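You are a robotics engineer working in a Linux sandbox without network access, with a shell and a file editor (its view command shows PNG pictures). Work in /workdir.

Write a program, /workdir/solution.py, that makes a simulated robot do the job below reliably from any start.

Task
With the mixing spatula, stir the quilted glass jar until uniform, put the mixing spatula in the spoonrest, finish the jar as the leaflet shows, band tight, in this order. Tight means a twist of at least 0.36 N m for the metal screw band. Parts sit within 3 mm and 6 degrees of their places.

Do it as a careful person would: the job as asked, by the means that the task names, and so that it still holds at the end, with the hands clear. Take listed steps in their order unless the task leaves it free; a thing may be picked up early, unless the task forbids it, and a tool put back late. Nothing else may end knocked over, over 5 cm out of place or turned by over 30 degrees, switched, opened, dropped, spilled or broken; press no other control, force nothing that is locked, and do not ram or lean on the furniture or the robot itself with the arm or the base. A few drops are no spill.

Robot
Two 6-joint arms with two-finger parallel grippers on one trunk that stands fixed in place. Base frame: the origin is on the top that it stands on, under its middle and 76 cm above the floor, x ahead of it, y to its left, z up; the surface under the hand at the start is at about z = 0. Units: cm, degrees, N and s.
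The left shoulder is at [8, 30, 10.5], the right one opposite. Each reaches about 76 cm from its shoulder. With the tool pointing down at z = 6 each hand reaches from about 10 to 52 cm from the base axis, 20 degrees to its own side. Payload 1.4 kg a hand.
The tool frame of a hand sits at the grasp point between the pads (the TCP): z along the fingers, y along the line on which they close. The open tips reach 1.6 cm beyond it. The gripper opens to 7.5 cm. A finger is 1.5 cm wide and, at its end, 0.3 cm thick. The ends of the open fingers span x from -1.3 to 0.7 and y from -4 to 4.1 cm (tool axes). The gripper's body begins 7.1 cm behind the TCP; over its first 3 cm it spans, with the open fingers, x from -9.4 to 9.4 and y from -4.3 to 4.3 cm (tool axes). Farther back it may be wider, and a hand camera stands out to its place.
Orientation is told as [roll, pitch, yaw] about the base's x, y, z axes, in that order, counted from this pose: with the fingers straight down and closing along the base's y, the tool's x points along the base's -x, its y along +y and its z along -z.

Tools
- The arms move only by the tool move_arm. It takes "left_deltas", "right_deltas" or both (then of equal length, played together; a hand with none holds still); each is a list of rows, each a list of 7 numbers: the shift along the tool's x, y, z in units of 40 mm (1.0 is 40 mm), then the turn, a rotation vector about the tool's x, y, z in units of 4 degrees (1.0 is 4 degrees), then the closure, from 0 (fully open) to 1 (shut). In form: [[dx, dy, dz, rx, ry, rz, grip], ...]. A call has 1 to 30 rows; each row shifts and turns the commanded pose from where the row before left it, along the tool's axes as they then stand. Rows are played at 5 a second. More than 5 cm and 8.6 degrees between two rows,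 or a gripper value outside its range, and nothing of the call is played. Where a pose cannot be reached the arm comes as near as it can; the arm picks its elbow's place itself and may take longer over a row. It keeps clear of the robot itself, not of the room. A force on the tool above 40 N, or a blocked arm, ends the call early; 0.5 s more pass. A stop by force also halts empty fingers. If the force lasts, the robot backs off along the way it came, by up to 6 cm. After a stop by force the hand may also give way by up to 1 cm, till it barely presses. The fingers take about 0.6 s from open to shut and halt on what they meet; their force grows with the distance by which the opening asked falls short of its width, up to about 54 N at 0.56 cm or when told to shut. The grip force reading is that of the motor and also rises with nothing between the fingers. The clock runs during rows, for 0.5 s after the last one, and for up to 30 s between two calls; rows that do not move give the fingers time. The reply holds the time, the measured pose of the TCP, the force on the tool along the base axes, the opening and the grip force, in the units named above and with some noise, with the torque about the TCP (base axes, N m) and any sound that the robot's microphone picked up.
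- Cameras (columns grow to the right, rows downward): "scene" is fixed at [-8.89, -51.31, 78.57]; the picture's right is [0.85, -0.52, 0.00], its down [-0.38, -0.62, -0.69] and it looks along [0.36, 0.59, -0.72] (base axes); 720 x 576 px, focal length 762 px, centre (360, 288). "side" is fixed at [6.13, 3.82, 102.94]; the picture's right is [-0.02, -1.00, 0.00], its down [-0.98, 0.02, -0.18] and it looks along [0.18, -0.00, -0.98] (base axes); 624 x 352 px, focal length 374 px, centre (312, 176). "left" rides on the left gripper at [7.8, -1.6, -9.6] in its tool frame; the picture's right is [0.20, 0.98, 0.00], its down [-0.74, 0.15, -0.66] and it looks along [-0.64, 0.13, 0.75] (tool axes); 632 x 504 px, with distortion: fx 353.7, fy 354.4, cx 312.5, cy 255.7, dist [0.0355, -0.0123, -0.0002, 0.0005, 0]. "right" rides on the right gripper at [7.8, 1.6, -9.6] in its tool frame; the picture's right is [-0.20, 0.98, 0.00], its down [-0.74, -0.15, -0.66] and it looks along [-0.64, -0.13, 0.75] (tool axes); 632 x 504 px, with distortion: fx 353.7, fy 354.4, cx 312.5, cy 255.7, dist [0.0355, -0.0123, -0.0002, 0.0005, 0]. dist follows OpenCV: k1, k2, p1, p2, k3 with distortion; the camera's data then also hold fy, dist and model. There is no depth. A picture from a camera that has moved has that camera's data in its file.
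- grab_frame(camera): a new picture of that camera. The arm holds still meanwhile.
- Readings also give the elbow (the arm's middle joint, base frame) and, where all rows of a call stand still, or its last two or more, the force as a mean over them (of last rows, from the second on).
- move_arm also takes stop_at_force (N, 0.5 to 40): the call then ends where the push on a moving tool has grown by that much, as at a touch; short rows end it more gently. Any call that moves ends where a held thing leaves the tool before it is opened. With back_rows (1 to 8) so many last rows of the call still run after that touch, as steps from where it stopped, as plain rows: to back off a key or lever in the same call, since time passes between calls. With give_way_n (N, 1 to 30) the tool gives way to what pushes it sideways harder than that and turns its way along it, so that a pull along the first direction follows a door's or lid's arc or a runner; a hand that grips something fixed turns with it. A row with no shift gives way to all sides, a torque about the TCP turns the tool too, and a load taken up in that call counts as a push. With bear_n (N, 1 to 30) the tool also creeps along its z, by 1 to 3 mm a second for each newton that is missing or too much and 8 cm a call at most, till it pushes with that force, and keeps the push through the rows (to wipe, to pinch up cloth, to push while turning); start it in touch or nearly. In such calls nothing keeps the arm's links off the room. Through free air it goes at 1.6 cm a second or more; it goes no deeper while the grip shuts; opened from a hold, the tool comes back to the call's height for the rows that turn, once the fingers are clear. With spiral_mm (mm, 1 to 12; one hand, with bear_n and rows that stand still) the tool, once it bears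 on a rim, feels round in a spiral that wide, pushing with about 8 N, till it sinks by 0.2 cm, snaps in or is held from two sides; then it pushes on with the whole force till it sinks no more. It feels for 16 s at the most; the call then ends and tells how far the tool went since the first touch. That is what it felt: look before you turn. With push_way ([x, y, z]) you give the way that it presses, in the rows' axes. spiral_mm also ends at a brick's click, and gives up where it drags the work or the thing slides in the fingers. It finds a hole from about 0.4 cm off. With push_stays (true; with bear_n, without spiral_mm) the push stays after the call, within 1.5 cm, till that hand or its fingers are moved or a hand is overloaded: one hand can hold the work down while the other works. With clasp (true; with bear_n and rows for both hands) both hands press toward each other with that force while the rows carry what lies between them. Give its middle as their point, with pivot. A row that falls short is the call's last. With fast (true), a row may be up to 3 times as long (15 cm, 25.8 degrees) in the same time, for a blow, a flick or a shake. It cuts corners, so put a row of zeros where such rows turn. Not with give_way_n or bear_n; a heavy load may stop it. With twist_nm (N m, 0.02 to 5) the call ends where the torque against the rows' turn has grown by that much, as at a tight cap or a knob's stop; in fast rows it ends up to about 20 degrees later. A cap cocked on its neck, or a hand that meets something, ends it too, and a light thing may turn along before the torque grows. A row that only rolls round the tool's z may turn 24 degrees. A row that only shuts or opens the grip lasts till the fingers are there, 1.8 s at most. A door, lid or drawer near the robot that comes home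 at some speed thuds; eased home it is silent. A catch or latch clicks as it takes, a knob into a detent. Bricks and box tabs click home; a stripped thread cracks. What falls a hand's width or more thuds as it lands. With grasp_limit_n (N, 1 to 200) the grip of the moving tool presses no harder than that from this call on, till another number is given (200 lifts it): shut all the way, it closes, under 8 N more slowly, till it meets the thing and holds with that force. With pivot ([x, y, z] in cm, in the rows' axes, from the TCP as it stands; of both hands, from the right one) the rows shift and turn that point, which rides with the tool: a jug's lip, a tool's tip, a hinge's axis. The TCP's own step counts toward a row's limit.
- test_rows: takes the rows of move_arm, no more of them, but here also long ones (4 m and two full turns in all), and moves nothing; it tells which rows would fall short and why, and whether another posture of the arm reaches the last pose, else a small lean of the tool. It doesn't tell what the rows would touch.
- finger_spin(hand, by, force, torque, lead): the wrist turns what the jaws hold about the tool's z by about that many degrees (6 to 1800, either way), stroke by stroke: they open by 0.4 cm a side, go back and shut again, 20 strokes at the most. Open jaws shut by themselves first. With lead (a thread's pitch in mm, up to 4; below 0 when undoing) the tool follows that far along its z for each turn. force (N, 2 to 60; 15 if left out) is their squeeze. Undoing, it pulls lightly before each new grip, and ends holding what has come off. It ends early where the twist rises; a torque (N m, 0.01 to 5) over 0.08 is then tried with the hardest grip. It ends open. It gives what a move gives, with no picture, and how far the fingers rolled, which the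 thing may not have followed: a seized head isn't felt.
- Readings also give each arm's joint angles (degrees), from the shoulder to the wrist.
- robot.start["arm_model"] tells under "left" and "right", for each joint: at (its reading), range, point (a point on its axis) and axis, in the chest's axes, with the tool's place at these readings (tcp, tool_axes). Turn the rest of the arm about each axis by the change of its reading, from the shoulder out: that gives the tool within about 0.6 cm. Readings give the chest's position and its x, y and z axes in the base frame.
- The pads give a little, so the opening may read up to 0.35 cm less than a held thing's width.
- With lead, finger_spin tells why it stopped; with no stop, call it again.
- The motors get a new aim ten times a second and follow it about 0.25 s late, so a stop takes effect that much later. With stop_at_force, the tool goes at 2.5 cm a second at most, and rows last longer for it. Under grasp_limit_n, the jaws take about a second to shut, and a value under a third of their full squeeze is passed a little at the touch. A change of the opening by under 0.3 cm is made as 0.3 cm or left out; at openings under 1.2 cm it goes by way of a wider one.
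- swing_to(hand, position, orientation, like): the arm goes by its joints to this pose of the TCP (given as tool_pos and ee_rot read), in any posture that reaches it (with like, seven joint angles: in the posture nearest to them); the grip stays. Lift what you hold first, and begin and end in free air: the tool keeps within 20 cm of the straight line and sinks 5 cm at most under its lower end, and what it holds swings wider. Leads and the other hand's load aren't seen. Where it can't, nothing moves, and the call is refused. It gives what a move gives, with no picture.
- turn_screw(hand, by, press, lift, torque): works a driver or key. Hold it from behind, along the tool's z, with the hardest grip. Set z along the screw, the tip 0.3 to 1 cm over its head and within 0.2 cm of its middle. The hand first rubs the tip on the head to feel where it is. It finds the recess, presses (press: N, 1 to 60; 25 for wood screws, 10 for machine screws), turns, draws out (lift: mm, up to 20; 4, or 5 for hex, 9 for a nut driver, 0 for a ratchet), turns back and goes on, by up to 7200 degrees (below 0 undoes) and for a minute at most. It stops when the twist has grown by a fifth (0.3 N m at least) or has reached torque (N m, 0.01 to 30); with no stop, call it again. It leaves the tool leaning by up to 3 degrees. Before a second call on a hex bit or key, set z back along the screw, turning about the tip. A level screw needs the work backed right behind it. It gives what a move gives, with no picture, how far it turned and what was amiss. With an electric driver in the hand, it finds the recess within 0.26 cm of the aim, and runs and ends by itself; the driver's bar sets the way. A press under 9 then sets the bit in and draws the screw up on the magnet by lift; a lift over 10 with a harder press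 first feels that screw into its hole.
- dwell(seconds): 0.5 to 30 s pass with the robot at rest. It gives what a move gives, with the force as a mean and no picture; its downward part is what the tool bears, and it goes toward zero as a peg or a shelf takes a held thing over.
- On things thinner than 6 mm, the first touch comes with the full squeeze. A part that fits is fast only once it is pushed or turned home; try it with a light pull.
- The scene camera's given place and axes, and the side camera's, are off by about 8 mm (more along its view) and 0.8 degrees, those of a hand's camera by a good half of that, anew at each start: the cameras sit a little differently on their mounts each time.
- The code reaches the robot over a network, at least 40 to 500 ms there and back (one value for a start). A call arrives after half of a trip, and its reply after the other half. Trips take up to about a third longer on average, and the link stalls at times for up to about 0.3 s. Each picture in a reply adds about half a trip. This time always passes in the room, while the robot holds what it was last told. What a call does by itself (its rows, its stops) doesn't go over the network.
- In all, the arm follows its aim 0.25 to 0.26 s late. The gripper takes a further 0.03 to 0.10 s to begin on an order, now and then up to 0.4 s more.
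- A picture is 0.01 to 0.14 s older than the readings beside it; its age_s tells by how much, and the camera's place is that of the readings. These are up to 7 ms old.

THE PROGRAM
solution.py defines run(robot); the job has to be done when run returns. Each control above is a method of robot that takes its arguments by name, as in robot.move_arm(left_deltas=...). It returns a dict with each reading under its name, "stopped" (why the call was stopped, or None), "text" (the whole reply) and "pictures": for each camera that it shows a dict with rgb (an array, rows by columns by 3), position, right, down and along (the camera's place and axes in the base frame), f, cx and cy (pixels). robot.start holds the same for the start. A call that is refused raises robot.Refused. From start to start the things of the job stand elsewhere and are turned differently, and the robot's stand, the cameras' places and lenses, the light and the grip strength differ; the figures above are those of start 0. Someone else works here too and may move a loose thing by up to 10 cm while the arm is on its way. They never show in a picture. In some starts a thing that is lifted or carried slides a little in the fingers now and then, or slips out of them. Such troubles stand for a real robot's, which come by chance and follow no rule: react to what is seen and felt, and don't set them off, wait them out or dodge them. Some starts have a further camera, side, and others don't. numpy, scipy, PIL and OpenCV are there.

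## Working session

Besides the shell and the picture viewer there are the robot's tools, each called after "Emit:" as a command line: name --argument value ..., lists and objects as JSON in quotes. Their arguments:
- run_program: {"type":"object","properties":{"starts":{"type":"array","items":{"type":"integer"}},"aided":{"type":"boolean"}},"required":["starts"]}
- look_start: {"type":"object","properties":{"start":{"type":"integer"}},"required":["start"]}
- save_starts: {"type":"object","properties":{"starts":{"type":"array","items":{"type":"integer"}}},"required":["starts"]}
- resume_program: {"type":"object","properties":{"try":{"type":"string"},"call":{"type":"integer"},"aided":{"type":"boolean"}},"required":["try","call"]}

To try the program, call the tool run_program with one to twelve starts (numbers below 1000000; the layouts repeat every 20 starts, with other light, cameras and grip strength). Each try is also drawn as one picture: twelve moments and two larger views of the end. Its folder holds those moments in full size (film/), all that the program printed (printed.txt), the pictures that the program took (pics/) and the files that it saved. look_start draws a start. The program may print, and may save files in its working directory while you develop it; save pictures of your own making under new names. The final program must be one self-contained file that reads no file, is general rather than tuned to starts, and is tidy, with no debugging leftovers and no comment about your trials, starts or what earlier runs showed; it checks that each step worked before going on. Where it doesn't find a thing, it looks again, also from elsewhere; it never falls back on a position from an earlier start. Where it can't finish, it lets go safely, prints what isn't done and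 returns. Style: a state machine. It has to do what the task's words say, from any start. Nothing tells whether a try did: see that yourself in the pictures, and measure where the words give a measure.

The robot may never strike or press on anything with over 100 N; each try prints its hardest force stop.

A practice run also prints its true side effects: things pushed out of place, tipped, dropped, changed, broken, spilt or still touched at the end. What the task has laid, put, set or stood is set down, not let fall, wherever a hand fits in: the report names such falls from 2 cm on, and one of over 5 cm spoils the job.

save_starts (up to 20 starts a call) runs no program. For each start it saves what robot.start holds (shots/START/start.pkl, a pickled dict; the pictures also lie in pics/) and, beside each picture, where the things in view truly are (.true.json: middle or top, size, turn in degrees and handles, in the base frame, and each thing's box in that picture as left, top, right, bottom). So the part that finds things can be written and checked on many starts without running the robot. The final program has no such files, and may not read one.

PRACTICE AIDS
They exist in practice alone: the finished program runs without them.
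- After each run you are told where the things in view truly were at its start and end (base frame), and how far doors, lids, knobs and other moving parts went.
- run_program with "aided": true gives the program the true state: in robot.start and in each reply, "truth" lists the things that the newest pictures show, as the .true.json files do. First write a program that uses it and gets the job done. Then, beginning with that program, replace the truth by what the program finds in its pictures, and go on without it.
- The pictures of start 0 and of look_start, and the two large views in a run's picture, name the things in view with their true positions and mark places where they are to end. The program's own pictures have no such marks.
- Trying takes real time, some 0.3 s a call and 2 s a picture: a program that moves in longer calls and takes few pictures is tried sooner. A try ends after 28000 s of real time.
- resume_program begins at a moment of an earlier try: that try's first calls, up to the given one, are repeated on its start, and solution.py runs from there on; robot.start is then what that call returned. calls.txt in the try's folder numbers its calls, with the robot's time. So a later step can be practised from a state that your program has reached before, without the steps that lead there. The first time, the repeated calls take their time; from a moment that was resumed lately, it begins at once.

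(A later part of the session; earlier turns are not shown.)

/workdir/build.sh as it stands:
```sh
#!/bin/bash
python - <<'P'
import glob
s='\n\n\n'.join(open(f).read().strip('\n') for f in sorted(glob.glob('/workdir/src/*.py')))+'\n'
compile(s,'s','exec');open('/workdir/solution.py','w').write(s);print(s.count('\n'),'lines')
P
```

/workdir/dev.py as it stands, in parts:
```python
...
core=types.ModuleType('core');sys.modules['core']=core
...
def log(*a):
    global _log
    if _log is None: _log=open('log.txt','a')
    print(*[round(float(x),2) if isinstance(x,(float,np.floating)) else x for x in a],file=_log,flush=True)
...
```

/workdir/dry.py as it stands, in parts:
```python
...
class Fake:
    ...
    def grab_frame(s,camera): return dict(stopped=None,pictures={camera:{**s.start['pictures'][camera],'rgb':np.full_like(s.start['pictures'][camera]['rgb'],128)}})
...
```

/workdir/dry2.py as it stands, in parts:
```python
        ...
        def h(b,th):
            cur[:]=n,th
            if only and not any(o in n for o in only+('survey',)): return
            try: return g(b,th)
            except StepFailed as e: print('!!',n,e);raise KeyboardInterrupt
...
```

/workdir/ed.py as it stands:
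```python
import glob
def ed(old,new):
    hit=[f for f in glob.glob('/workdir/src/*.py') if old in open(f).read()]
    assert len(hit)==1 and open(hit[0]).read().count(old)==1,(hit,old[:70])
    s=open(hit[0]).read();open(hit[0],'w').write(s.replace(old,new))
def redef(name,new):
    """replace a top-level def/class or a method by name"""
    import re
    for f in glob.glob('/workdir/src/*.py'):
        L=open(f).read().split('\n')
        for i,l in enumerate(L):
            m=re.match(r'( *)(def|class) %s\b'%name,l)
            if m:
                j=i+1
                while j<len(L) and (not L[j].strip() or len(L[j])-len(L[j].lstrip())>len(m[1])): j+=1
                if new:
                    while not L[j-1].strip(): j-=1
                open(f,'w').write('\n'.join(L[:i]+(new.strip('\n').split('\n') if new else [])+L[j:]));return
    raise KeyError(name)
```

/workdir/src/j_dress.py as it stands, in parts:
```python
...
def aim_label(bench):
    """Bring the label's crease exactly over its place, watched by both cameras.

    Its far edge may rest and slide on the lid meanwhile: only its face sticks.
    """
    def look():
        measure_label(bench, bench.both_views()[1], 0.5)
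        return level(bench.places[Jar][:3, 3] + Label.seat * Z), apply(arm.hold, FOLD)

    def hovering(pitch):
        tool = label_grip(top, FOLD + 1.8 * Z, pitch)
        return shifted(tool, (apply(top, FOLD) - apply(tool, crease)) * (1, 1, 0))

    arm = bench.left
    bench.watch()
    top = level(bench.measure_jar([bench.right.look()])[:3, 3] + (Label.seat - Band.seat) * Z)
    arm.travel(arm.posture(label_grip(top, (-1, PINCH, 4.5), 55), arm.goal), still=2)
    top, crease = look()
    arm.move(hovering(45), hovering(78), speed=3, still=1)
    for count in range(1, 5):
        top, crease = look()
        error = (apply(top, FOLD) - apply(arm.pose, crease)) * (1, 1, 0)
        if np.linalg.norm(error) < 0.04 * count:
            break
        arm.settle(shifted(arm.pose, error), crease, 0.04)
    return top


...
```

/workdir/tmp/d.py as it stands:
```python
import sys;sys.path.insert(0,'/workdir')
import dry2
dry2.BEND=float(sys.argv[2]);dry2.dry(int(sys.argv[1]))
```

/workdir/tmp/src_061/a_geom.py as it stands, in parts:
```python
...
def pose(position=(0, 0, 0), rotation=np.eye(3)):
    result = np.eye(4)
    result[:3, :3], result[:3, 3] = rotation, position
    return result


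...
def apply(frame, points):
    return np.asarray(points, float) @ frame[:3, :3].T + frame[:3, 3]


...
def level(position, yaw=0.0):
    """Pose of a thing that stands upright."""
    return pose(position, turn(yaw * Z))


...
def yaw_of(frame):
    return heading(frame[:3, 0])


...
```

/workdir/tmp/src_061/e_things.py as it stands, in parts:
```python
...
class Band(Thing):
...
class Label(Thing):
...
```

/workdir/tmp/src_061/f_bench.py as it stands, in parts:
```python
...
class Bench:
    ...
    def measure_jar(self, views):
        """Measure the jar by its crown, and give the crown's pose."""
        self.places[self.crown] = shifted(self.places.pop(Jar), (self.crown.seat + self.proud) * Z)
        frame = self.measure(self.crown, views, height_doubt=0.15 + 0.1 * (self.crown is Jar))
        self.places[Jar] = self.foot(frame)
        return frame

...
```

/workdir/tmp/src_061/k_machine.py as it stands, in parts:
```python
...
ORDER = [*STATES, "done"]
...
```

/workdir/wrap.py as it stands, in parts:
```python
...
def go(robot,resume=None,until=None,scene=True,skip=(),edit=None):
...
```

```bash
cd /workdir && python - <<'E'
from ed import *
ed('''    top = level(bench.measure_jar([bench.right.look()])[:3, 3] + (Label.seat - Band.seat) * Z)
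''','''    bench.measure_jar([bench.right.look()])
    top = level(bench.places[Jar][:3, 3] + Label.seat * Z)
''')
E
cat > tmp/lablog.py <<'E'
import sys; sys.path.insert(0,'/workdir')
from wrap import *
def install(snap=True):
    ml=core.measure_label;S={}
    def T(b):
        R=b.rig.robot;l=R.T('scrub label');d=R.T('screw band')
        return '%s t%s y%s band %s'%(np.array(l['centre'])-d['centre']+.8*Z,l.get('tilt',0),l['yaw'],d['centre'])
    def rel(b,p): return p-b.places[Jar][:3,3]-Band.seat*Z
    def ml2(b,views,least):
        try: ml(b,views,least)
        finally:
            L=b.left;F=L.pose@L.hold
            if len(views)>1: log('  L',b.rig.robot.n,'p%.0f s%.0f y%.0f'%(-np.degrees(np.arcsin(L.pose[2,2])),-np.degrees(np.arcsin(F[2,0])),yaw_of(F)),'fit',rel(b,apply(F,FOLD)),'nom',rel(b,(L.pose@b.crease)[:3,3]),'T',T(b))
    core.measure_label=ml2
    al=core.aim_label
    def al2(b):
        top=al(b);R=b.rig.robot;h=R.hook;n0=R.n
        def hook(name=None,kw=None,rep=None):
            h(name,kw,rep)
            if name=='move_arm' and R.n<n0+(16 if snap else 9):
                log('  M',R.n,'T',T(b))
                if snap and R.n in (n0+1,n0+3,n0+7,n0+14): R.grab_frame(camera='right')
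        if not snap: R.hook=hook
        else: R.hook=hook
        return top
    core.aim_label=al2
E
cat > tmp/labrun.py <<'E'
import sys; sys.path.insert(0,'/workdir');sys.path.insert(0,'/workdir/tmp')
from wrap import *
import lablog
def run(robot):
    lablog.install(False)
    go(robot,skip=ORDER[1:4],until='take the collar',scene=False)
E
./build.sh; python tmp/d.py 8 85 2>&1 | tail -15; python tmp/d.py 14 20 2>&1 | tail -15; cat dry2.py | head -90
```

```text
1915 lines
8 {} t 560 calls 233 stir/hands -0.1@swirl:98; tighten band/joint 0.8@tighten_band:136; tighten band/spatula 0.6@tighten_band:146; tighten band/hands -0.0@twist_band:112; take label/collar 0.0@hold_board:32; stick label on/joint 0.5@stick_label:110; take collar/vial 0.6@pick_up:22
14 {} t 565 calls 234 stir/hands -0.0@swirl:98; tighten band/joint 0.8@tighten_band:136; tighten band/spatula 0.6@hold_jar:98; tighten band/hands -0.0@twist_band:112; take label/collar 0.0@hold_board:32; stick label on/joint 0.5@stick_label:110; take collar/vial 0.6@pick_up:22
"""oracle dry run: python dry2.py layout [thing dx dy]..."""
import sys
from dev import *
from truth import truth
from hands import hand,cKDTree
src=open('/workdir/dry.py').read();exec(src[src.index('class Fake'):src.index('os.makedirs')])
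KEY={'jar':'quilted','lid':'flat metal','band':'screw band','label':'scrub label','collar':'collar','scoop':'scoop','vial':'vial','spatula':'spatula','spoonrest':'spoonrest','board':'board'}
ST=dict(STATES);BEND=-2
def dry(s,moves={},check=True,only=None,verbose=False):
    T=truth(s);f=Fake();b=Bench(f);cur=[None,None];worst={};where={}
    def true(th):
        t=[v for k,v in T.items() if KEY[th.name] in k][0];c=np.array(t.get('centre',t.get('top')));m=moves.get(th.name,(0,0,0))
        return level(np.r_[c[:2]+m[:2],th.heights[0]],(t['yaw']+(0 if th in(Spatula,Spoonrest) else 90)+m[2])*(len(th.yaws)>1))
    other=[(26,34.5,2.1,10.5),(33.5,41.5,1.7,8.2),(48.5,43.5,4.5,8),(-1,0,2.6,30),(0,0,5,6),(35.5,-2.7,2.2,1.8),(51.5,-23,4.5,5)]
    def survey(s):
        s.park(*s.arms)
        for th in THINGS: s.places[th]=true(th)
        s.clutter=np.array([np.r_[x,y,0]+r*direction(a) for x,y,r,h in other for a in range(0,360,45)])
    Bench.survey=survey;core.fit_edges=lambda e,g,v,sp,*a,**k:(g,.9-(sp[4]==7)*abs(np.degrees(np.arcsin((inverse(v[0].tool)@g)[2,0]))-BEND)/900);core.tint=core.turned_by=lambda *a:0.;core.SWIRLS=(1,);core.ROUNDS=(1,1)
    def shut(a,force=54):
        a.closure=1.;a.play([],still=1);a.opening=f.w[a.side]=Jar.width if(a.side=='right' and cur[1] is Band) else Jar.neck if cur[0]=='stir' else cur[1].width;f.lock[a.side]=a.opening
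    Arm.press=lambda a,*x:None;Arm.shut=shut;f.lock={};f.rows=0;ma=f.move_arm;rp=f.rep;f.tq=0
    def rep():
        for k in list(f.lock):
            if f.w[k]>f.lock[k]: del f.lock[k]
            else: f.w[k]=f.lock[k]
        r=rp()
        if len(f.lock)==2 and cur[1] is Band: f.tq+=1
        r['left_wrist_torque']=[0,0,1.2*(f.tq>32)];return r
    f.rep=rep;H={}
    def note(k,d):
        if d<worst.get((cur[0],k),9):
            worst[cur[0],k]=d;fr=sys._getframe()
            while '/src/' not in fr.f_code.co_filename or 'b_arm' in fr.f_code.co_filename: fr=fr.f_back
            where[cur[0],k]='@%s:%d'%(fr.f_code.co_name,fr.f_lineno)+(' %s %s %s %s'%(b.left.true_pose(f.q['left'])[:3,3].round(),f.q['left'].round(),b.right.true_pose(f.q['right'])[:3,3].round(),f.q['right'].round()) if verbose else '')
    def move_arm(**kw):
        for k in('left','right'):
            for row in kw.get(k+'_deltas',[]):
                f.rep=lambda:None;ma(**{k+'_deltas':[row]});f.t-=.9;f.rep=rep
                note('joint',f.c[k].margin(f.q[k])/2)
                if not check: continue
                W={}
                for a in b.arms:
                    w=round(max(f.w[a.side],f.lock.get(a.side,0)))
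                    if(a.side,w)not in H: H[a.side,w]=hand(a,w)[::5]
                    W[a.side]=apply(a.true_pose(f.q[a.side]),H[a.side,w])
                a=getattr(b,k);P=W[k]
                if a.held is Spatula: P=np.vstack([P,apply(a.true_pose(f.q[k])@a.hold,np.linspace(-Spatula.tip,Spatula.tip,18))])
                if np.linalg.norm(W['left'].mean(0)-W['right'].mean(0))<35: note('hands',cKDTree(W['left' if k=='right' else 'right']).query(P,distance_upper_bound=3)[0].min()-.5)
                for x,y,r,h in other: note('o%d'%y,np.hypot(np.maximum(np.hypot(P[:,0]-x,P[:,1]-y)-r,0),np.maximum(P[:,2]-h,0)).min())
                for th,F in b.places.items():
                    if th is not cur[1] and th is not a.held and th not in(Board,Spoonrest) and(F[2,3]<8 or th in(Scoop,Vial)): note(th.name,th.distance(F,P).min())
                m=(P[:,1]>-12)&(P[:,1]<27)&(P[:,2]<27)
                if m.any(): note('leaf',((48.8+.58*P[m,2]-P[m,0])*.865).min())
        f.t+=.9;f.rows+=1;return rep()
    f.move_arm=move_arm
    def ws(n,g):
        def h(b,th):
            cur[:]=n,th
            if only and not any(o in n for o in only+('survey',)): return
            try: return g(b,th)
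            except StepFailed as e: print('!!',n,e);raise KeyboardInterrupt
        return h
    for k,v in ST.items(): STATES[k]=(ws(k,v[0]),)+v[1:]
    try: work(b,ORDER[0]);cur[0]='end';b.park(*b.arms)
    except KeyboardInterrupt: pass
    print(s,moves,'t',round(f.t),'calls',f.rows,('\n' if verbose else '; ').join('%s/%s %.1f%s'%(k[0].replace(' the ',' ')[:14],k[1],v,where[k]) for k,v in worst.items() if v<1 and not(k[1]=='jar' and not k[0].startswith('take'))),flush=True)
if __name__=='__main__':
    for s in sys.argv[1:]: dry(int(s))
```

```bash
cd /workdir && cp tmp/labrun.py solution.py
```

```text
(no output)
```

Emit:
run_program --starts '[61,63,65,66,68,33,40,57]' --aided true

```text
start 61: the program ran to its end; ended at 572 s after 270 calls; force stops 0; side effects: none; picture: runs/062_start61/film.png
truly, at the start (base frame, cm): mixing spatula middle [25.9, -13.3, 0.3], turned -12.0 degrees; quilted glass jar middle [31.1, 5.1, 5.1], turned -90.0 degrees; spoonrest inside top [42.0, -7.5, 0.4], turned -90.0 degrees; flat metal lid middle [21.4, 16.1, 2.1], turned -90.0 degrees; round scrub label middle [43.2, 30.9, 3.9], turned -91.0 degrees; jar collar middle [41.8, 12.6, 1.7], turned -91.0 degrees; small wooden scoop middle [46.4, 24.5, 4.5], turned -91.0 degrees; essential oil vial middle [46.3, 19.0, 3.6], turned -91.0 degrees; metal screw band middle [28.5, 24.9, 0.8], turned -60.0 degrees; jar finishing board middle [42.7, 20.0, 2.0], turned -91.0 degrees; lid middle [33.5, 41.5, 7.5], turned -80.0 degrees; vanilla cap middle [26.0, 34.5, 9.8], turned -78.0 degrees; medium measuring spoon middle [30.9, -25.0, 0.6], turned 7.0 degrees; small measuring spoon middle [29.1, -29.9, 0.5], turned -2.0 degrees; lavender oil bottle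 middle [33.5, 41.5, 4.0], turned -80.0 degrees; vanilla extract bottle middle [26.0, 34.5, 5.1], turned -78.0 degrees
truly, at the end (base frame, cm): mixing spatula middle [25.9, -13.3, 0.3], turned -12.0 degrees; quilted glass jar middle [31.1, 5.5, 5.1], turned -89.0 degrees; spoonrest inside top [42.0, -7.5, 0.4], turned -90.0 degrees; flat metal lid middle [31.1, 5.6, 10.2], turned -84.0 degrees; round scrub label middle [31.1, 5.6, 10.4], turned -93.0 degrees; jar collar middle [41.8, 12.6, 1.7], turned -91.0 degrees; small wooden scoop middle [46.4, 24.5, 4.5], turned -91.0 degrees; essential oil vial middle [46.3, 19.0, 3.6], turned -91.0 degrees; metal screw band middle [31.1, 5.5, 9.7], turned 109.0 degrees; vanilla cap middle [26.0, 34.5, 9.8], turned -78.0 degrees; vanilla extract bottle middle [26.0, 34.5, 5.1], turned -78.0 degrees; lid middle [33.5, 41.5, 7.5], turned -80.0 degrees; lavender oil bottle middle [33.5, 41.5, 4.0], turned -80.0 degrees; large measuring spoon middle [31.5, -4.2, 0.9], turned 20.0 degrees; spoonrest middle [42.0, -7.5, 0.6], turned -90.0 degrees; lid middle [30.0, 48.5, 7.5], turned -105.0 degrees
truly, parts that move: kitchen scale tare button slides from 0 (shut) to 2 (open) mm: -0 at the start, -0 to -0 on the way, -0 at the end
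until 270

start 63: the program ran to its end; ended at 494 s after 262 calls; force stops 0; side effects: none; picture: runs/062_start63/film.png
truly, at the start (base frame, cm): mixing spatula middle [28.2, -18.2, 0.3], turned 1.0 degrees; quilted glass jar middle [31.1, 5.1, 5.1], turned -90.0 degrees; spoonrest inside top [42.0, -7.5, 0.4], turned -90.0 degrees; flat metal lid middle [22.7, 14.5, 2.1], turned -71.0 degrees; round scrub label middle [43.4, 30.4, 3.9], turned -90.0 degrees; jar collar middle [42.2, 12.1, 1.7], turned -90.0 degrees; small wooden scoop middle [46.6, 24.0, 4.5], turned -90.0 degrees; essential oil vial middle [46.6, 18.5, 3.6], turned -90.0 degrees; metal screw band middle [28.5, 24.9, 0.8], turned -60.0 degrees; jar finishing board middle [43.0, 19.5, 2.0], turned -90.0 degrees; lid middle [33.5, 41.5, 7.5], turned -80.0 degrees; vanilla cap middle [26.0, 34.5, 9.8], turned -78.0 degrees; medium measuring spoon middle [30.9, -25.0, 0.6], turned 7.0 degrees; small measuring spoon middle [29.1, -29.9, 0.5], turned -2.0 degrees; lavender oil bottle middle [33.5, 41.5, 4.0], turned -80.0 degrees; vanilla extract bottle middle [26.0, 34.5, 5.1], turned -78.0 degrees
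truly, at the end (base frame, cm): mixing spatula middle [28.2, -18.2, 0.3], turned 1.0 degrees; quilted glass jar middle [31.2, 5.8, 5.1], turned -90.0 degrees; spoonrest inside top [42.0, -7.5, 0.4], turned -90.0 degrees; flat metal lid middle [31.2, 5.9, 10.2], turned -72.0 degrees; round scrub label middle [31.3, 5.9, 10.4], turned -87.0 degrees; jar collar middle [42.2, 12.1, 1.7], turned -90.0 degrees; small wooden scoop middle [46.7, 24.0, 4.5], turned -90.0 degrees; essential oil vial middle [46.7, 18.5, 3.6], turned -90.0 degrees; metal screw band middle [31.2, 5.8, 9.7], turned 12.0 degrees; vanilla cap middle [26.0, 34.5, 9.8], turned -78.0 degrees; vanilla extract bottle middle [26.0, 34.5, 5.1], turned -78.0 degrees; lid middle [33.5, 41.5, 7.5], turned -80.0 degrees; large measuring spoon middle [31.5, -4.2, 0.9], turned 20.0 degrees; spoonrest middle [42.0, -7.5, 0.6], turned -90.0 degrees; lavender oil bottle middle [33.5, 41.5, 4.0], turned -80.0 degrees; lid middle [30.0, 48.5, 7.5], turned -105.0 degrees
until 262

start 65: the program ran to its end; ended at 492 s after 277 calls; force stops 0; side effects: none; picture: runs/062_start65/film.png
truly, at the start (base frame, cm): mixing spatula middle [17.8, -17.6, 0.3], turned -2.0 degrees; quilted glass jar middle [31.1, 5.1, 5.1], turned -90.0 degrees; spoonrest inside top [42.0, -7.5, 0.4], turned -90.0 degrees; flat metal lid middle [24.4, 15.5, 2.1], turned -77.0 degrees; round scrub label middle [43.4, 30.4, 3.9], turned -90.0 degrees; jar collar middle [42.2, 12.1, 1.7], turned -90.0 degrees; small wooden scoop middle [46.6, 24.0, 4.5], turned -90.0 degrees; essential oil vial middle [46.6, 18.5, 3.6], turned -90.0 degrees; metal screw band middle [28.5, 24.9, 0.8], turned -60.0 degrees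; jar finishing board middle [43.0, 19.5, 2.0], turned -90.0 degrees; lid middle [33.5, 41.5, 7.5], turned -80.0 degrees; vanilla cap middle [26.0, 34.5, 9.8], turned -78.0 degrees; medium measuring spoon middle [30.9, -25.0, 0.6], turned 7.0 degrees; small measuring spoon middle [29.1, -29.9, 0.5], turned -2.0 degrees; lavender oil bottle middle [33.5, 41.5, 4.0], turned -80.0 degrees; vanilla extract bottle middle [26.0, 34.5, 5.1], turned -78.0 degrees
truly, at the end (base frame, cm): mixing spatula middle [17.8, -17.6, 0.3], turned -2.0 degrees; quilted glass jar middle [30.8, 5.8, 5.1], turned -90.0 degrees; spoonrest inside top [42.0, -7.5, 0.4], turned -90.0 degrees; flat metal lid middle [30.9, 5.8, 10.2], turned -74.0 degrees; round scrub label middle [30.9, 5.9, 10.4], turned -92.0 degrees; jar collar middle [42.2, 12.1, 1.7], turned -90.0 degrees; small wooden scoop middle [46.6, 24.0, 4.5], turned -90.0 degrees; essential oil vial middle [46.6, 18.5, 3.6], turned -90.0 degrees; metal screw band middle [30.8, 5.8, 9.7], turned 29.0 degrees; vanilla cap middle [26.0, 34.5, 9.8], turned -78.0 degrees; vanilla extract bottle middle [26.0, 34.5, 5.1], turned -78.0 degrees; lid middle [33.5, 41.5, 7.5], turned -80.0 degrees; large measuring spoon middle [31.5, -4.2, 0.9], turned 20.0 degrees; lavender oil bottle middle [33.5, 41.5, 4.0], turned -80.0 degrees; spoonrest middle [42.0, -7.5, 0.6], turned -90.0 degrees; lid middle [30.0, 48.5, 7.5], turned -105.0 degrees
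truly, parts that move: kitchen scale tare button slides from 0 (shut) to 2 (open) mm: -0 at the start, -0 to -0 on the way, -0 at the end
until 277

start 66: the program ran to its end; ended at 528 s after 270 calls; force stops 0; side effects: none; picture: runs/062_start66/film.png
truly, at the start (base frame, cm): mixing spatula middle [26.5, -16.3, 0.3], turned -25.0 degrees; quilted glass jar middle [31.1, 5.1, 5.1], turned -90.0 degrees; spoonrest inside top [42.0, -7.5, 0.4], turned -90.0 degrees; flat metal lid middle [23.9, 15.5, 2.1], turned -83.0 degrees; round scrub label middle [43.4, 30.4, 3.9], turned -90.0 degrees; jar collar middle [42.2, 12.1, 1.7], turned -90.0 degrees; small wooden scoop middle [46.6, 24.0, 4.5], turned -90.0 degrees; essential oil vial middle [46.6, 18.5, 3.6], turned -90.0 degrees; metal screw band middle [28.5, 24.9, 0.8], turned -60.0 degrees; jar finishing board middle [43.0, 19.5, 2.0], turned -90.0 degrees; lid middle [33.5, 41.5, 7.5], turned -80.0 degrees; vanilla cap middle [26.0, 34.5, 9.8], turned -78.0 degrees; medium measuring spoon middle [30.9, -25.0, 0.6], turned 7.0 degrees; small measuring spoon middle [29.1, -29.9, 0.5], turned -2.0 degrees; lavender oil bottle middle [33.5, 41.5, 4.0], turned -80.0 degrees; vanilla extract bottle middle [26.0, 34.5, 5.1], turned -78.0 degrees
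truly, at the end (base frame, cm): mixing spatula middle [26.5, -16.3, 0.3], turned -25.0 degrees; quilted glass jar middle [31.0, 5.8, 5.1], turned -89.0 degrees; spoonrest inside top [42.0, -7.5, 0.4], turned -90.0 degrees; flat metal lid middle [31.0, 5.8, 10.2], turned -78.0 degrees; round scrub label middle [31.0, 5.9, 10.4], turned -95.0 degrees; jar collar middle [42.2, 12.1, 1.7], turned -90.0 degrees; small wooden scoop middle [46.6, 24.0, 4.5], turned -90.0 degrees; essential oil vial middle [46.6, 18.5, 3.6], turned -90.0 degrees; metal screw band middle [31.0, 5.8, 9.7], turned 14.0 degrees; vanilla cap middle [26.0, 34.5, 9.8], turned -78.0 degrees; vanilla extract bottle middle [26.0, 34.5, 5.1], turned -78.0 degrees; lid middle [33.5, 41.5, 7.5], turned -80.0 degrees; large measuring spoon middle [31.5, -4.2, 0.9], turned 20.0 degrees; spoonrest middle [42.0, -7.5, 0.6], turned -90.0 degrees; lavender oil bottle middle [33.5, 41.5, 4.0], turned -80.0 degrees; lid middle [30.0, 48.5, 7.5], turned -105.0 degrees
truly, parts that move: kitchen scale tare button slides from 0 (shut) to 2 (open) mm: -0 at the start, -0 to -0 on the way, -0 at the end
until 270

start 68: the program ran to its end; ended at 503 s after 267 calls; force stops 0; side effects: none; picture: runs/062_start68/film.png
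truly, at the start (base frame, cm): mixing spatula middle [24.7, -13.4, 0.3], turned -8.0 degrees; quilted glass jar middle [31.1, 5.1, 5.1], turned -90.0 degrees; spoonrest inside top [42.0, -7.5, 0.4], turned -90.0 degrees; flat metal lid middle [26.0, 14.8, 2.1], turned -86.0 degrees; round scrub label middle [42.6, 30.9, 3.9], turned -88.0 degrees; jar collar middle [41.9, 12.6, 1.7], turned -88.0 degrees; small wooden scoop middle [46.0, 24.6, 4.5], turned -88.0 degrees; essential oil vial middle [46.1, 19.1, 3.6], turned -88.0 degrees; metal screw band middle [28.5, 24.9, 0.8], turned -60.0 degrees; jar finishing board middle [42.5, 20.0, 2.0], turned -88.0 degrees; lid middle [33.5, 41.5, 7.5], turned -80.0 degrees; vanilla cap middle [26.0, 34.5, 9.8], turned -78.0 degrees; medium measuring spoon middle [30.9, -25.0, 0.6], turned 7.0 degrees; small measuring spoon middle [29.1, -29.9, 0.5], turned -2.0 degrees; lavender oil bottle middle [33.5, 41.5, 4.0], turned -80.0 degrees; vanilla extract bottle middle [26.0, 34.5, 5.1], turned -78.0 degrees
truly, at the end (base frame, cm): mixing spatula middle [24.7, -13.4, 0.3], turned -8.0 degrees; quilted glass jar middle [31.0, 5.9, 5.1], turned -89.0 degrees; spoonrest inside top [42.0, -7.5, 0.4], turned -90.0 degrees; flat metal lid middle [31.0, 5.9, 10.2], turned -95.0 degrees; round scrub label middle [31.1, 5.8, 10.4], turned -91.0 degrees; jar collar middle [41.9, 12.6, 1.7], turned -88.0 degrees; small wooden scoop middle [46.0, 24.6, 4.5], turned -89.0 degrees; essential oil vial middle [46.1, 19.1, 3.6], turned -88.0 degrees; metal screw band middle [31.0, 5.9, 9.7], turned 117.0 degrees; vanilla cap middle [26.0, 34.5, 9.8], turned -78.0 degrees; vanilla extract bottle middle [26.0, 34.5, 5.1], turned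 -78.0 degrees; lid middle [33.5, 41.5, 7.5], turned -80.0 degrees; large measuring spoon middle [31.5, -4.2, 0.9], turned 20.0 degrees; lavender oil bottle middle [33.5, 41.5, 4.0], turned -80.0 degrees; spoonrest middle [42.0, -7.5, 0.6], turned -90.0 degrees; lid middle [30.0, 48.5, 7.5], turned -105.0 degrees
truly, parts that move: kitchen scale tare button slides from 0 (shut) to 2 (open) mm: -0 at the start, -0 to -0 on the way, -0 at the end
until 267

start 33: the program ran to its end; ended at 536 s after 271 calls; force stops 0; side effects: none; picture: runs/062_start33/film.png
truly, at the start (base frame, cm): mixing spatula middle [25.8, -16.3, 0.3], turned 2.0 degrees; quilted glass jar middle [31.1, 5.1, 5.1], turned -90.0 degrees; spoonrest inside top [42.0, -7.5, 0.4], turned -90.0 degrees; flat metal lid middle [25.6, 14.4, 2.1], turned -93.0 degrees; round scrub label middle [43.4, 30.4, 3.9], turned -90.0 degrees; jar collar middle [42.2, 12.1, 1.7], turned -90.0 degrees; small wooden scoop middle [46.6, 24.0, 4.5], turned -90.0 degrees; essential oil vial middle [46.6, 18.5, 3.6], turned -90.0 degrees; metal screw band middle [28.5, 24.9, 0.8], turned -60.0 degrees; jar finishing board middle [43.0, 19.5, 2.0], turned -90.0 degrees; lid middle [33.5, 41.5, 7.5], turned -80.0 degrees; vanilla cap middle [26.0, 34.5, 9.8], turned -78.0 degrees; medium measuring spoon middle [30.9, -25.0, 0.6], turned 7.0 degrees; lavender oil bottle middle [33.5, 41.5, 4.0], turned -80.0 degrees; small measuring spoon middle [29.1, -29.9, 0.5], turned -2.0 degrees; vanilla extract bottle middle [26.0, 34.5, 5.1], turned -78.0 degrees
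truly, at the end (base frame, cm): mixing spatula middle [25.8, -16.3, 0.3], turned 2.0 degrees; quilted glass jar middle [31.3, 6.0, 5.1], turned -89.0 degrees; spoonrest inside top [42.0, -7.5, 0.4], turned -90.0 degrees; flat metal lid middle [31.3, 6.0, 10.2], turned 57.0 degrees; round scrub label middle [31.3, 6.0, 10.4], turned -83.0 degrees; jar collar middle [42.3, 12.1, 1.7], turned -90.0 degrees; small wooden scoop middle [46.8, 23.9, 4.5], turned -91.0 degrees; essential oil vial middle [46.7, 18.5, 3.6], turned -90.0 degrees; metal screw band middle [31.3, 6.0, 9.7], turned -46.0 degrees; vanilla cap middle [26.0, 34.5, 9.8], turned -78.0 degrees; vanilla extract bottle middle [26.0, 34.5, 5.1], turned -78.0 degrees; lid middle [33.5, 41.5, 7.5], turned -80.0 degrees; large measuring spoon middle [31.5, -4.2, 0.9], turned 20.0 degrees; lavender oil bottle middle [33.5, 41.5, 4.0], turned -80.0 degrees; spoonrest middle [42.0, -7.5, 0.6], turned -90.0 degrees; lid middle [30.0, 48.5, 7.5], turned -105.0 degrees
truly, parts that move: kitchen scale tare button slides from 0 (shut) to 2 (open) mm: -0 at the start, -0 to -0 on the way, -0 at the end
until 271

start 40: the program ran to its end; ended at 490 s after 267 calls; force stops 0; side effects: none; picture: runs/062_start40/film.png
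truly, at the start (base frame, cm): mixing spatula middle [16.3, -14.1, 0.3], turned -16.0 degrees; quilted glass jar middle [31.1, 5.1, 5.1], turned -90.0 degrees; spoonrest inside top [42.0, -7.5, 0.4], turned -90.0 degrees; flat metal lid middle [21.0, 13.7, 2.1], turned -93.0 degrees; round scrub label middle [43.4, 30.4, 3.9], turned -90.0 degrees; jar collar middle [42.2, 12.1, 1.7], turned -90.0 degrees; small wooden scoop middle [46.6, 24.0, 4.5], turned -90.0 degrees; essential oil vial middle [46.6, 18.5, 3.6], turned -90.0 degrees; metal screw band middle [28.5, 24.9, 0.8], turned -60.0 degrees; jar finishing board middle [43.0, 19.5, 2.0], turned -90.0 degrees; lid middle [33.5, 41.5, 7.5], turned -80.0 degrees; vanilla cap middle [26.0, 34.5, 9.8], turned -78.0 degrees; medium measuring spoon middle [30.9, -25.0, 0.6], turned 7.0 degrees; small measuring spoon middle [29.1, -29.9, 0.5], turned -2.0 degrees; lavender oil bottle middle [33.5, 41.5, 4.0], turned -80.0 degrees; vanilla extract bottle middle [26.0, 34.5, 5.1], turned -78.0 degrees
truly, at the end (base frame, cm): mixing spatula middle [16.3, -14.1, 0.3], turned -16.0 degrees; quilted glass jar middle [31.4, 5.5, 5.1], turned -90.0 degrees; spoonrest inside top [42.0, -7.5, 0.4], turned -90.0 degrees; flat metal lid middle [31.5, 5.6, 10.2], turned -7.0 degrees; round scrub label middle [31.5, 5.6, 10.4], turned -92.0 degrees; jar collar middle [42.2, 12.1, 1.7], turned -90.0 degrees; small wooden scoop middle [46.7, 24.0, 4.5], turned -91.0 degrees; essential oil vial middle [46.7, 18.5, 3.6], turned -90.0 degrees; metal screw band middle [31.4, 5.5, 9.7], turned 9.0 degrees; vanilla cap middle [26.0, 34.5, 9.8], turned -78.0 degrees; vanilla extract bottle middle [26.0, 34.5, 5.1], turned -78.0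 degrees; lid middle [33.5, 41.5, 7.5], turned -80.0 degrees; large measuring spoon middle [31.5, -4.2, 0.9], turned 20.0 degrees; lavender oil bottle middle [33.5, 41.5, 4.0], turned -80.0 degrees; spoonrest middle [42.0, -7.5, 0.6], turned -90.0 degrees; lid middle [30.0, 48.5, 7.5], turned -105.0 degrees
truly, parts that move: kitchen scale tare button slides from 0 (shut) to 2 (open) mm: -0 at the start, -0 to -0 on the way, -0 at the end
until 267

start 57: the program ran to its end; ended at 536 s after 263 calls; force stops 0; side effects: none; picture: runs/062_start57/film.png
truly, at the start (base frame, cm): mixing spatula middle [18.4, -19.3, 0.3], turned 0.0 degrees; quilted glass jar middle [31.1, 5.1, 5.1], turned -90.0 degrees; spoonrest inside top [42.0, -7.5, 0.4], turned -90.0 degrees; flat metal lid middle [22.0, 14.5, 2.1], turned -95.0 degrees; round scrub label middle [43.4, 30.4, 3.9], turned -90.0 degrees; jar collar middle [42.2, 12.1, 1.7], turned -90.0 degrees; small wooden scoop middle [46.6, 24.0, 4.5], turned -90.0 degrees; essential oil vial middle [46.6, 18.5, 3.6], turned -90.0 degrees; metal screw band middle [28.5, 24.9, 0.8], turned -60.0 degrees; jar finishing board middle [43.0, 19.5, 2.0], turned -90.0 degrees; lid middle [33.5, 41.5, 7.5], turned -80.0 degrees; vanilla cap middle [26.0, 34.5, 9.8], turned -78.0 degrees; medium measuring spoon middle [30.9, -25.0, 0.6], turned 7.0 degrees; small measuring spoon middle [29.1, -29.9, 0.5], turned -2.0 degrees; lavender oil bottle middle [33.5, 41.5, 4.0], turned -80.0 degrees; vanilla extract bottle middle [26.0, 34.5, 5.1], turned -78.0 degrees
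truly, at the end (base frame, cm): mixing spatula middle [18.4, -19.3, 0.3], turned 0.0 degrees; quilted glass jar middle [31.0, 5.7, 5.1], turned -88.0 degrees; spoonrest inside top [42.0, -7.5, 0.4], turned -90.0 degrees; flat metal lid middle [31.0, 5.7, 10.2], turned -94.0 degrees; round scrub label middle [31.0, 5.8, 10.4], turned -91.0 degrees; jar collar middle [42.2, 12.1, 1.7], turned -90.0 degrees; small wooden scoop middle [46.7, 24.0, 4.5], turned -90.0 degrees; essential oil vial middle [46.7, 18.5, 3.6], turned -90.0 degrees; metal screw band middle [31.0, 5.7, 9.7], turned -50.0 degrees; vanilla cap middle [26.0, 34.5, 9.8], turned -78.0 degrees; vanilla extract bottle middle [26.0, 34.5, 5.1], turned -78.0 degrees; lid middle [33.5, 41.5, 7.5], turned -80.0 degrees; large measuring spoon middle [31.5, -4.2, 0.9], turned 20.0 degrees; spoonrest middle [42.0, -7.5, 0.6], turned -90.0 degrees; lavender oil bottle middle [33.5, 41.5, 4.0], turned -80.0 degrees; lid middle [30.0, 48.5, 7.5], turned -105.0 degrees
truly, parts that move: kitchen scale tare button slides from 0 (shut) to 2 (open) mm: -0 at the start, -0 to -0 on the way, -0 at the end
until 263
```

```bash
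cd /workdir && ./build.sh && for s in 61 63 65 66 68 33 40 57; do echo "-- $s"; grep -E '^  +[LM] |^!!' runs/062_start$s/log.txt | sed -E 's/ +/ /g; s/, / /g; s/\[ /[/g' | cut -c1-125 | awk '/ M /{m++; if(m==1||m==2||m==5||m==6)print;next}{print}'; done
```

```text
1915 lines
-- 61
 L 229 p55 s-28 y-0 fit [-0.82 -0.3 5.45] nom [-0.89 -0.11 5.46] T [-0.2 -0.3 5.6] t31 y-87.0 band [31.2 5.6 9.7]
 L 232 p77 s16 y-0 fit [-0.93 0.12 2.45] nom [-0.89 0.29 2.82] T [-0.1 0.1 2.7] t28 y-90.0 band [31.2 5.6 9.7]
 L 236 p77 s16 y-0 fit [-0.85 0. 2.48] nom [-0.81 0.17 2.86] T [0. 0. 2.7] t27 y-90.0 band [31.2 5.6 9.7]
 M 237 T [0. 0. 1.9] t0 y-91.0 band [31.1 5.6 9.7]
 M 238 T [0. 0. 1.9] t0 y-90.0 band [31.1 5.6 9.7]
 M 241 T [0. 0. 1.7] t0 y-91.0 band [31.1 5.5 9.7]
 M 242 T [0. 0. 1.5] t0 y-92.0 band [31.1 5.5 9.7]
-- 63
 L 220 p55 s-4 y-0 fit [-0.59 -0.33 5.28] nom [-0.82 -0.28 5.53] T [0.1 -0.3 5.5] t6 y-87.0 band [31.2 5.8 9.7]
 L 223 p77 s13 y-0 fit [-0.97 0.02 2.24] nom [-0.95 0.04 2.77] T [-0.1 0. 2.7] t25 y-88.0 band [31.2 5.8 9.7]
 L 228 p77 s14 y0 fit [-0.75 -0. 2.32] nom [-0.76 0.01 2.83] T [0.1 0. 2.7] t25 y-88.0 band [31.2 5.8 9.7]
 M 229 T [0.1 0. 1.9] t0 y-88.0 band [31.2 5.8 9.7]
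 M 230 T [0.1 0. 1.9] t0 y-88.0 band [31.2 5.8 9.7]
 M 233 T [0.1 0.1 1.8] t0 y-86.0 band [31.2 5.8 9.7]
 M 234 T [0.1 0.1 1.8] t0 y-86.0 band [31.2 5.8 9.7]
-- 65
 L 229 p55 s-7 y-0 fit [-0.93 0.07 5.46] nom [-1.06 0.11 5.55] T [-0.2 0.1 5.9] t7 y-93.0 band [30.9 5.9 9.7]
 L 232 p77 s22 y-0 fit [-1.01 0.01 2.53] nom [-0.98 0.05 2.76] T [-0.2 0. 2.9] t29 y-92.0 band [30.9 5.9 9.7]
 L 239 p76 s23 y-0 fit [-0.74 0.08 2.68] nom [-0.7 0.12 2.92] T [0.1 0.1 2.9] t31 y-93.0 band [30.9 5.9 9.7]
 L 243 p77 s23 y-0 fit [-0.79 -0. 2.67] nom [-0.75 0.03 2.85] T [0. 0. 2.9] t30 y-93.0 band [30.9 5.9 9.7]
 M 244 T [0.1 0.1 2. ] t2 y-92.0 band [30.9 5.8 9.7]
 M 245 T [0.1 0.1 1.9] t0 y-91.0 band [30.8 5.8 9.7]
 M 248 T [0.1 0. 1.5] t0 y-92.0 band [30.8 5.8 9.7]
 M 249 T [0.1 -0.1 1.5] t0 y-92.0 band [30.8 5.8 9.7]
-- 66
 L 229 p55 s26 y0 fit [-0.55 -0.52 5.16] nom [-0.76 -0.3 5.47] T [0.2 -0.5 4.9] t28 y-96.0 band [31.0 5.8 9.7]
 L 232 p77 s9 y-0 fit [-0.96 0.14 2.11] nom [-0.97 0.33 2.72] T [-0.1 0.2 2.7] t23 y-93.0 band [31.0 5.8 9.7]
 L 236 p77 s9 y-0 fit [-0.83 0.02 2.19] nom [-0.85 0.2 2.75] T [0.1 0. 2.7] t23 y-93.0 band [31.0 5.8 9.7]
 M 237 T [0.1 0.1 1.9] t0 y-93.0 band [31.0 5.8 9.7]
 M 238 T [0.1 0.1 1.9] t0 y-92.0 band [31.0 5.8 9.7]
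 M 241 T [0.1 0. 1.7] t0 y-94.0 band [31.0 5.8 9.7]
 M 242 T [0.1 0. 1.6] t0 y-94.0 band [31.0 5.8 9.7]
-- 68
 L 222 p55 s-24 y-0 fit [-1. -0.2 5.36] nom [-1.28 -0.1 5.51] T [-0.3 -0.2 5.7] t26 y-86.0 band [31.0 5.9 9.7]
 L 225 p77 s19 y0 fit [-0.91 -0.1 2.63] nom [-0.84 -0.17 2.9 ] T [-0.1 -0.1 2.8] t29 y-89.0 band [31.0 5.9 9.7]
 L 233 p77 s22 y-0 fit [-0.82 -0.07 2.83] nom [-0.73 -0.13 3.09] T [0. -0.1 2.9] t32 y-90.0 band [31.0 5.9 9.7]
 M 234 T [0.1 -0.2 1.9] t0 y-90.0 band [31.0 5.9 9.7]
 M 235 T [0.1 -0.1 1.9] t0 y-90.0 band [31.0 5.9 9.7]
 M 238 T [0. -0.2 1.8] t0 y-90.0 band [31.0 5.9 9.7]
 M 239 T [0.1 -0.1 1.7] t0 y-90.0 band [31.0 5.9 9.7]
-- 33
 L 231 p55 s-17 y1 fit [-0.85 -0.12 5.19] nom [-1.1 0.12 5.47] T [-0.2 -0.1 5.5] t17 y-88.0 band [31.3 6.0 9.7]
 L 234 p77 s14 y1 fit [-1.11 0.1 2.27] nom [-1.13 0.33 2.78] T [-0.3 0.1 2.7] t24 y-88.0 band [31.3 6.0 9.7]
 L 237 p76 s14 y1 fit [-0.76 0. 2.34] nom [-0.8 0.23 2.85] T [0. 0. 2.7] t25 y-88.0 band [31.3 6.0 9.7]
 M 238 T [0. 0. 1.9] t0 y-88.0 band [31.3 6.0 9.7]
 M 239 T [0. 0. 1.9] t0 y-88.0 band [31.3 6.0 9.7]
 M 242 T [0. -0.1 1.9] t0 y-82.0 band [31.3 6.0 9.7]
 M 243 T [0.1 -0.1 1.8] t0 y-82.0 band [31.3 6.0 9.7]
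-- 40
 L 224 p55 s-29 y-0 fit [-0.53 -0.44 5.32] nom [-0.66 -0.42 5.48] T [0. -0.5 5.7] t30 y-87.0 band [31.4 5.5 9.7]
 L 227 p77 s17 y1 fit [-1.1 -0.02 2.5 ] nom [-1.04 -0.01 2.9 ] T [-0.2 0. 2.8] t29 y-90.0 band [31.4 5.5 9.7]
 L 233 p76 s16 y0 fit [-0.76 -0.03 2.47] nom [-0.72 -0.03 2.9 ] T [0.1 0. 2.7] t27 y-90.0 band [31.4 5.5 9.7]
 M 234 T [0.1 0. 1.9] t0 y-91.0 band [31.4 5.5 9.7]
 M 235 T [0.1 0.1 1.9] t0 y-91.0 band [31.4 5.5 9.7]
 M 238 T [0.1 0. 1.7] t0 y-91.0 band [31.4 5.5 9.7]
 M 239 T [0.1 0. 1.5] t0 y-92.0 band [31.4 5.5 9.7]
-- 57
 L 222 p55 s-2 y1 fit [-0.73 0.01 5.13] nom [-1.07 0.25 5.5 ] T [-0.1 -0.1 5.5] t1 y-91.0 band [31.0 5.7 9.7]
 L 225 p77 s13 y1 fit [-0.96 -0.17 2.36] nom [-0.93 -0.03 2.78] T [-0.1 -0.1 2.7] t25 y-91.0 band [31.0 5.7 9.7]
 L 229 p77 s15 y1 fit [-0.83 -0.01 2.46] nom [-0.8 0.13 2.9 ] T [0. 0.1 2.7] t27 y-91.0 band [31.0 5.7 9.7]
 M 230 T [0.1 0.1 1.9] t0 y-91.0 band [31.0 5.7 9.7]
 M 231 T [0. 0. 1.9] t0 y-90.0 band [31.0 5.8 9.7]
 M 234 T [0. -0.1 1.8] t0 y-89.0 band [31.0 5.7 9.7]
 M 235 T [0. 0. 1.8] t0 y-90.0 band [31.0 5.7 9.7]
```

```bash
cd /workdir && for s in 33 66 63; do echo "-- $s"; sed -n '/== stick the label/,$p' runs/062_start$s/log.txt | grep -v '^   fit\|^  L' | sed -E 's/ +/ /g; s/, / /g; s/\[ /[/g' | cut -c1-100 | head -24; done; grep -h "~.* jar" runs/062_start33/log.txt | tail -4; ls runs/062_start33/pics | tail -12
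```

```text
-- 33
== stick the label on call 224 t 447.0 15:41:21
 M 238 T [0. 0. 1.9] t0 y-88.0 band [31.3 6.0 9.7]
 ~ 239 label [31.3 6. 10.8] y-88 t0
 M 239 T [0. 0. 1.9] t0 y-88.0 band [31.3 6.0 9.7]
 M 240 T [0. 0. 1.9] t0 y-88.0 band [31.3 6.0 9.7]
 M 241 T [0. 0. 1.9] t0 y-88.0 band [31.3 6.0 9.7]
 ~ 242 lid [31.3 5.9 10.2] y58 t0
 ~ 242 label [31.3 5.9 10.8] y-82 t0
 M 242 T [0. -0.1 1.9] t0 y-82.0 band [31.3 6.0 9.7]
 one_sided 242 1.6
 M 243 T [0.1 -0.1 1.8] t0 y-82.0 band [31.3 6.0 9.7]
 M 244 T [0.1 -0.1 1.8] t0 y-82.0 band [31.3 6.0 9.7]
 ~ 245 label [31.4 6. 10.4] y-82 t0
 M 245 T [0.1 0. 1.5] t0 y-82.0 band [31.3 6.0 9.7]
== smooth the label call 245 t 489.8 15:43:35
end call 271 t 535.2 15:45:05 support [np.int64(3855) np.int64(1530)]
-- 66
== stick the label on call 222 t 439.0 15:41:17
 M 237 T [0.1 0.1 1.9] t0 y-93.0 band [31.0 5.8 9.7]
 ~ 238 label [31.1 5.9 10.8] y-92 t0
 M 238 T [0.1 0.1 1.9] t0 y-92.0 band [31.0 5.8 9.7]
 M 239 T [0.1 0.1 1.9] t0 y-92.0 band [31.0 5.8 9.7]
 M 240 T [0.1 0.1 1.9] t0 y-92.0 band [31.0 5.8 9.7]
 M 241 T [0.1 0. 1.7] t0 y-94.0 band [31.0 5.8 9.7]
 one_sided 241 1.6
 ~ 242 label [31.1 5.8 10.5] y-94 t0
 M 242 T [0.1 0. 1.6] t0 y-94.0 band [31.0 5.8 9.7]
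 M 243 T [0.1 0. 1.6] t0 y-94.0 band [31.0 5.8 9.7]
 M 244 T [0. 0. 1.5] t0 y-94.0 band [31.0 5.8 9.7]
== smooth the label call 244 t 482.4 15:43:23
end call 270 t 527.3 15:44:47 support [np.int64(2881) np.int64(3087)]
-- 63
== stick the label on call 213 t 407.9 15:40:39
 ~ 224 lid [31.2 5.9 10.2] y-74 t0
 M 229 T [0.1 0. 1.9] t0 y-88.0 band [31.2 5.8 9.7]
 ~ 230 label [31.3 5.8 10.8] y-88 t0
 M 230 T [0.1 0. 1.9] t0 y-88.0 band [31.2 5.8 9.7]
 M 231 T [0.1 0. 1.9] t0 y-88.0 band [31.2 5.8 9.7]
 M 232 T [0.1 0. 1.9] t0 y-88.0 band [31.2 5.8 9.7]
 M 233 T [0.1 0.1 1.8] t0 y-86.0 band [31.2 5.8 9.7]
 one_sided 233 1.65
 M 234 T [0.1 0.1 1.8] t0 y-86.0 band [31.2 5.8 9.7]
 M 235 T [0.1 0.1 1.7] t0 y-86.0 band [31.2 5.8 9.7]
 ~ 236 label [31.3 5.9 10.4] y-86 t0
 M 236 T [0.1 0.1 1.5] t0 y-86.0 band [31.2 5.8 9.7]
== smooth the label call 236 t 450.9 15:43:00
end call 262 t 494.0 15:44:25 support [np.int64(3573) np.int64(2589)]
      ~ 159 jar [31.1  5.5  5.1] y-89 t0
      ~ 189 jar [30.8  5.7  5.1] y-89 t1
      ~ 202 jar [31.1  5.8  5.1] y-90 t1
      ~ 208 jar [31.3  6.   5.1] y-89 t0
270_right.json
270_right.png
272_left.json
272_left.png
273_right.json
273_right.png
275_left.json
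275_left.png
276_right.json
276_right.png
312_right.json
312_right.png
```

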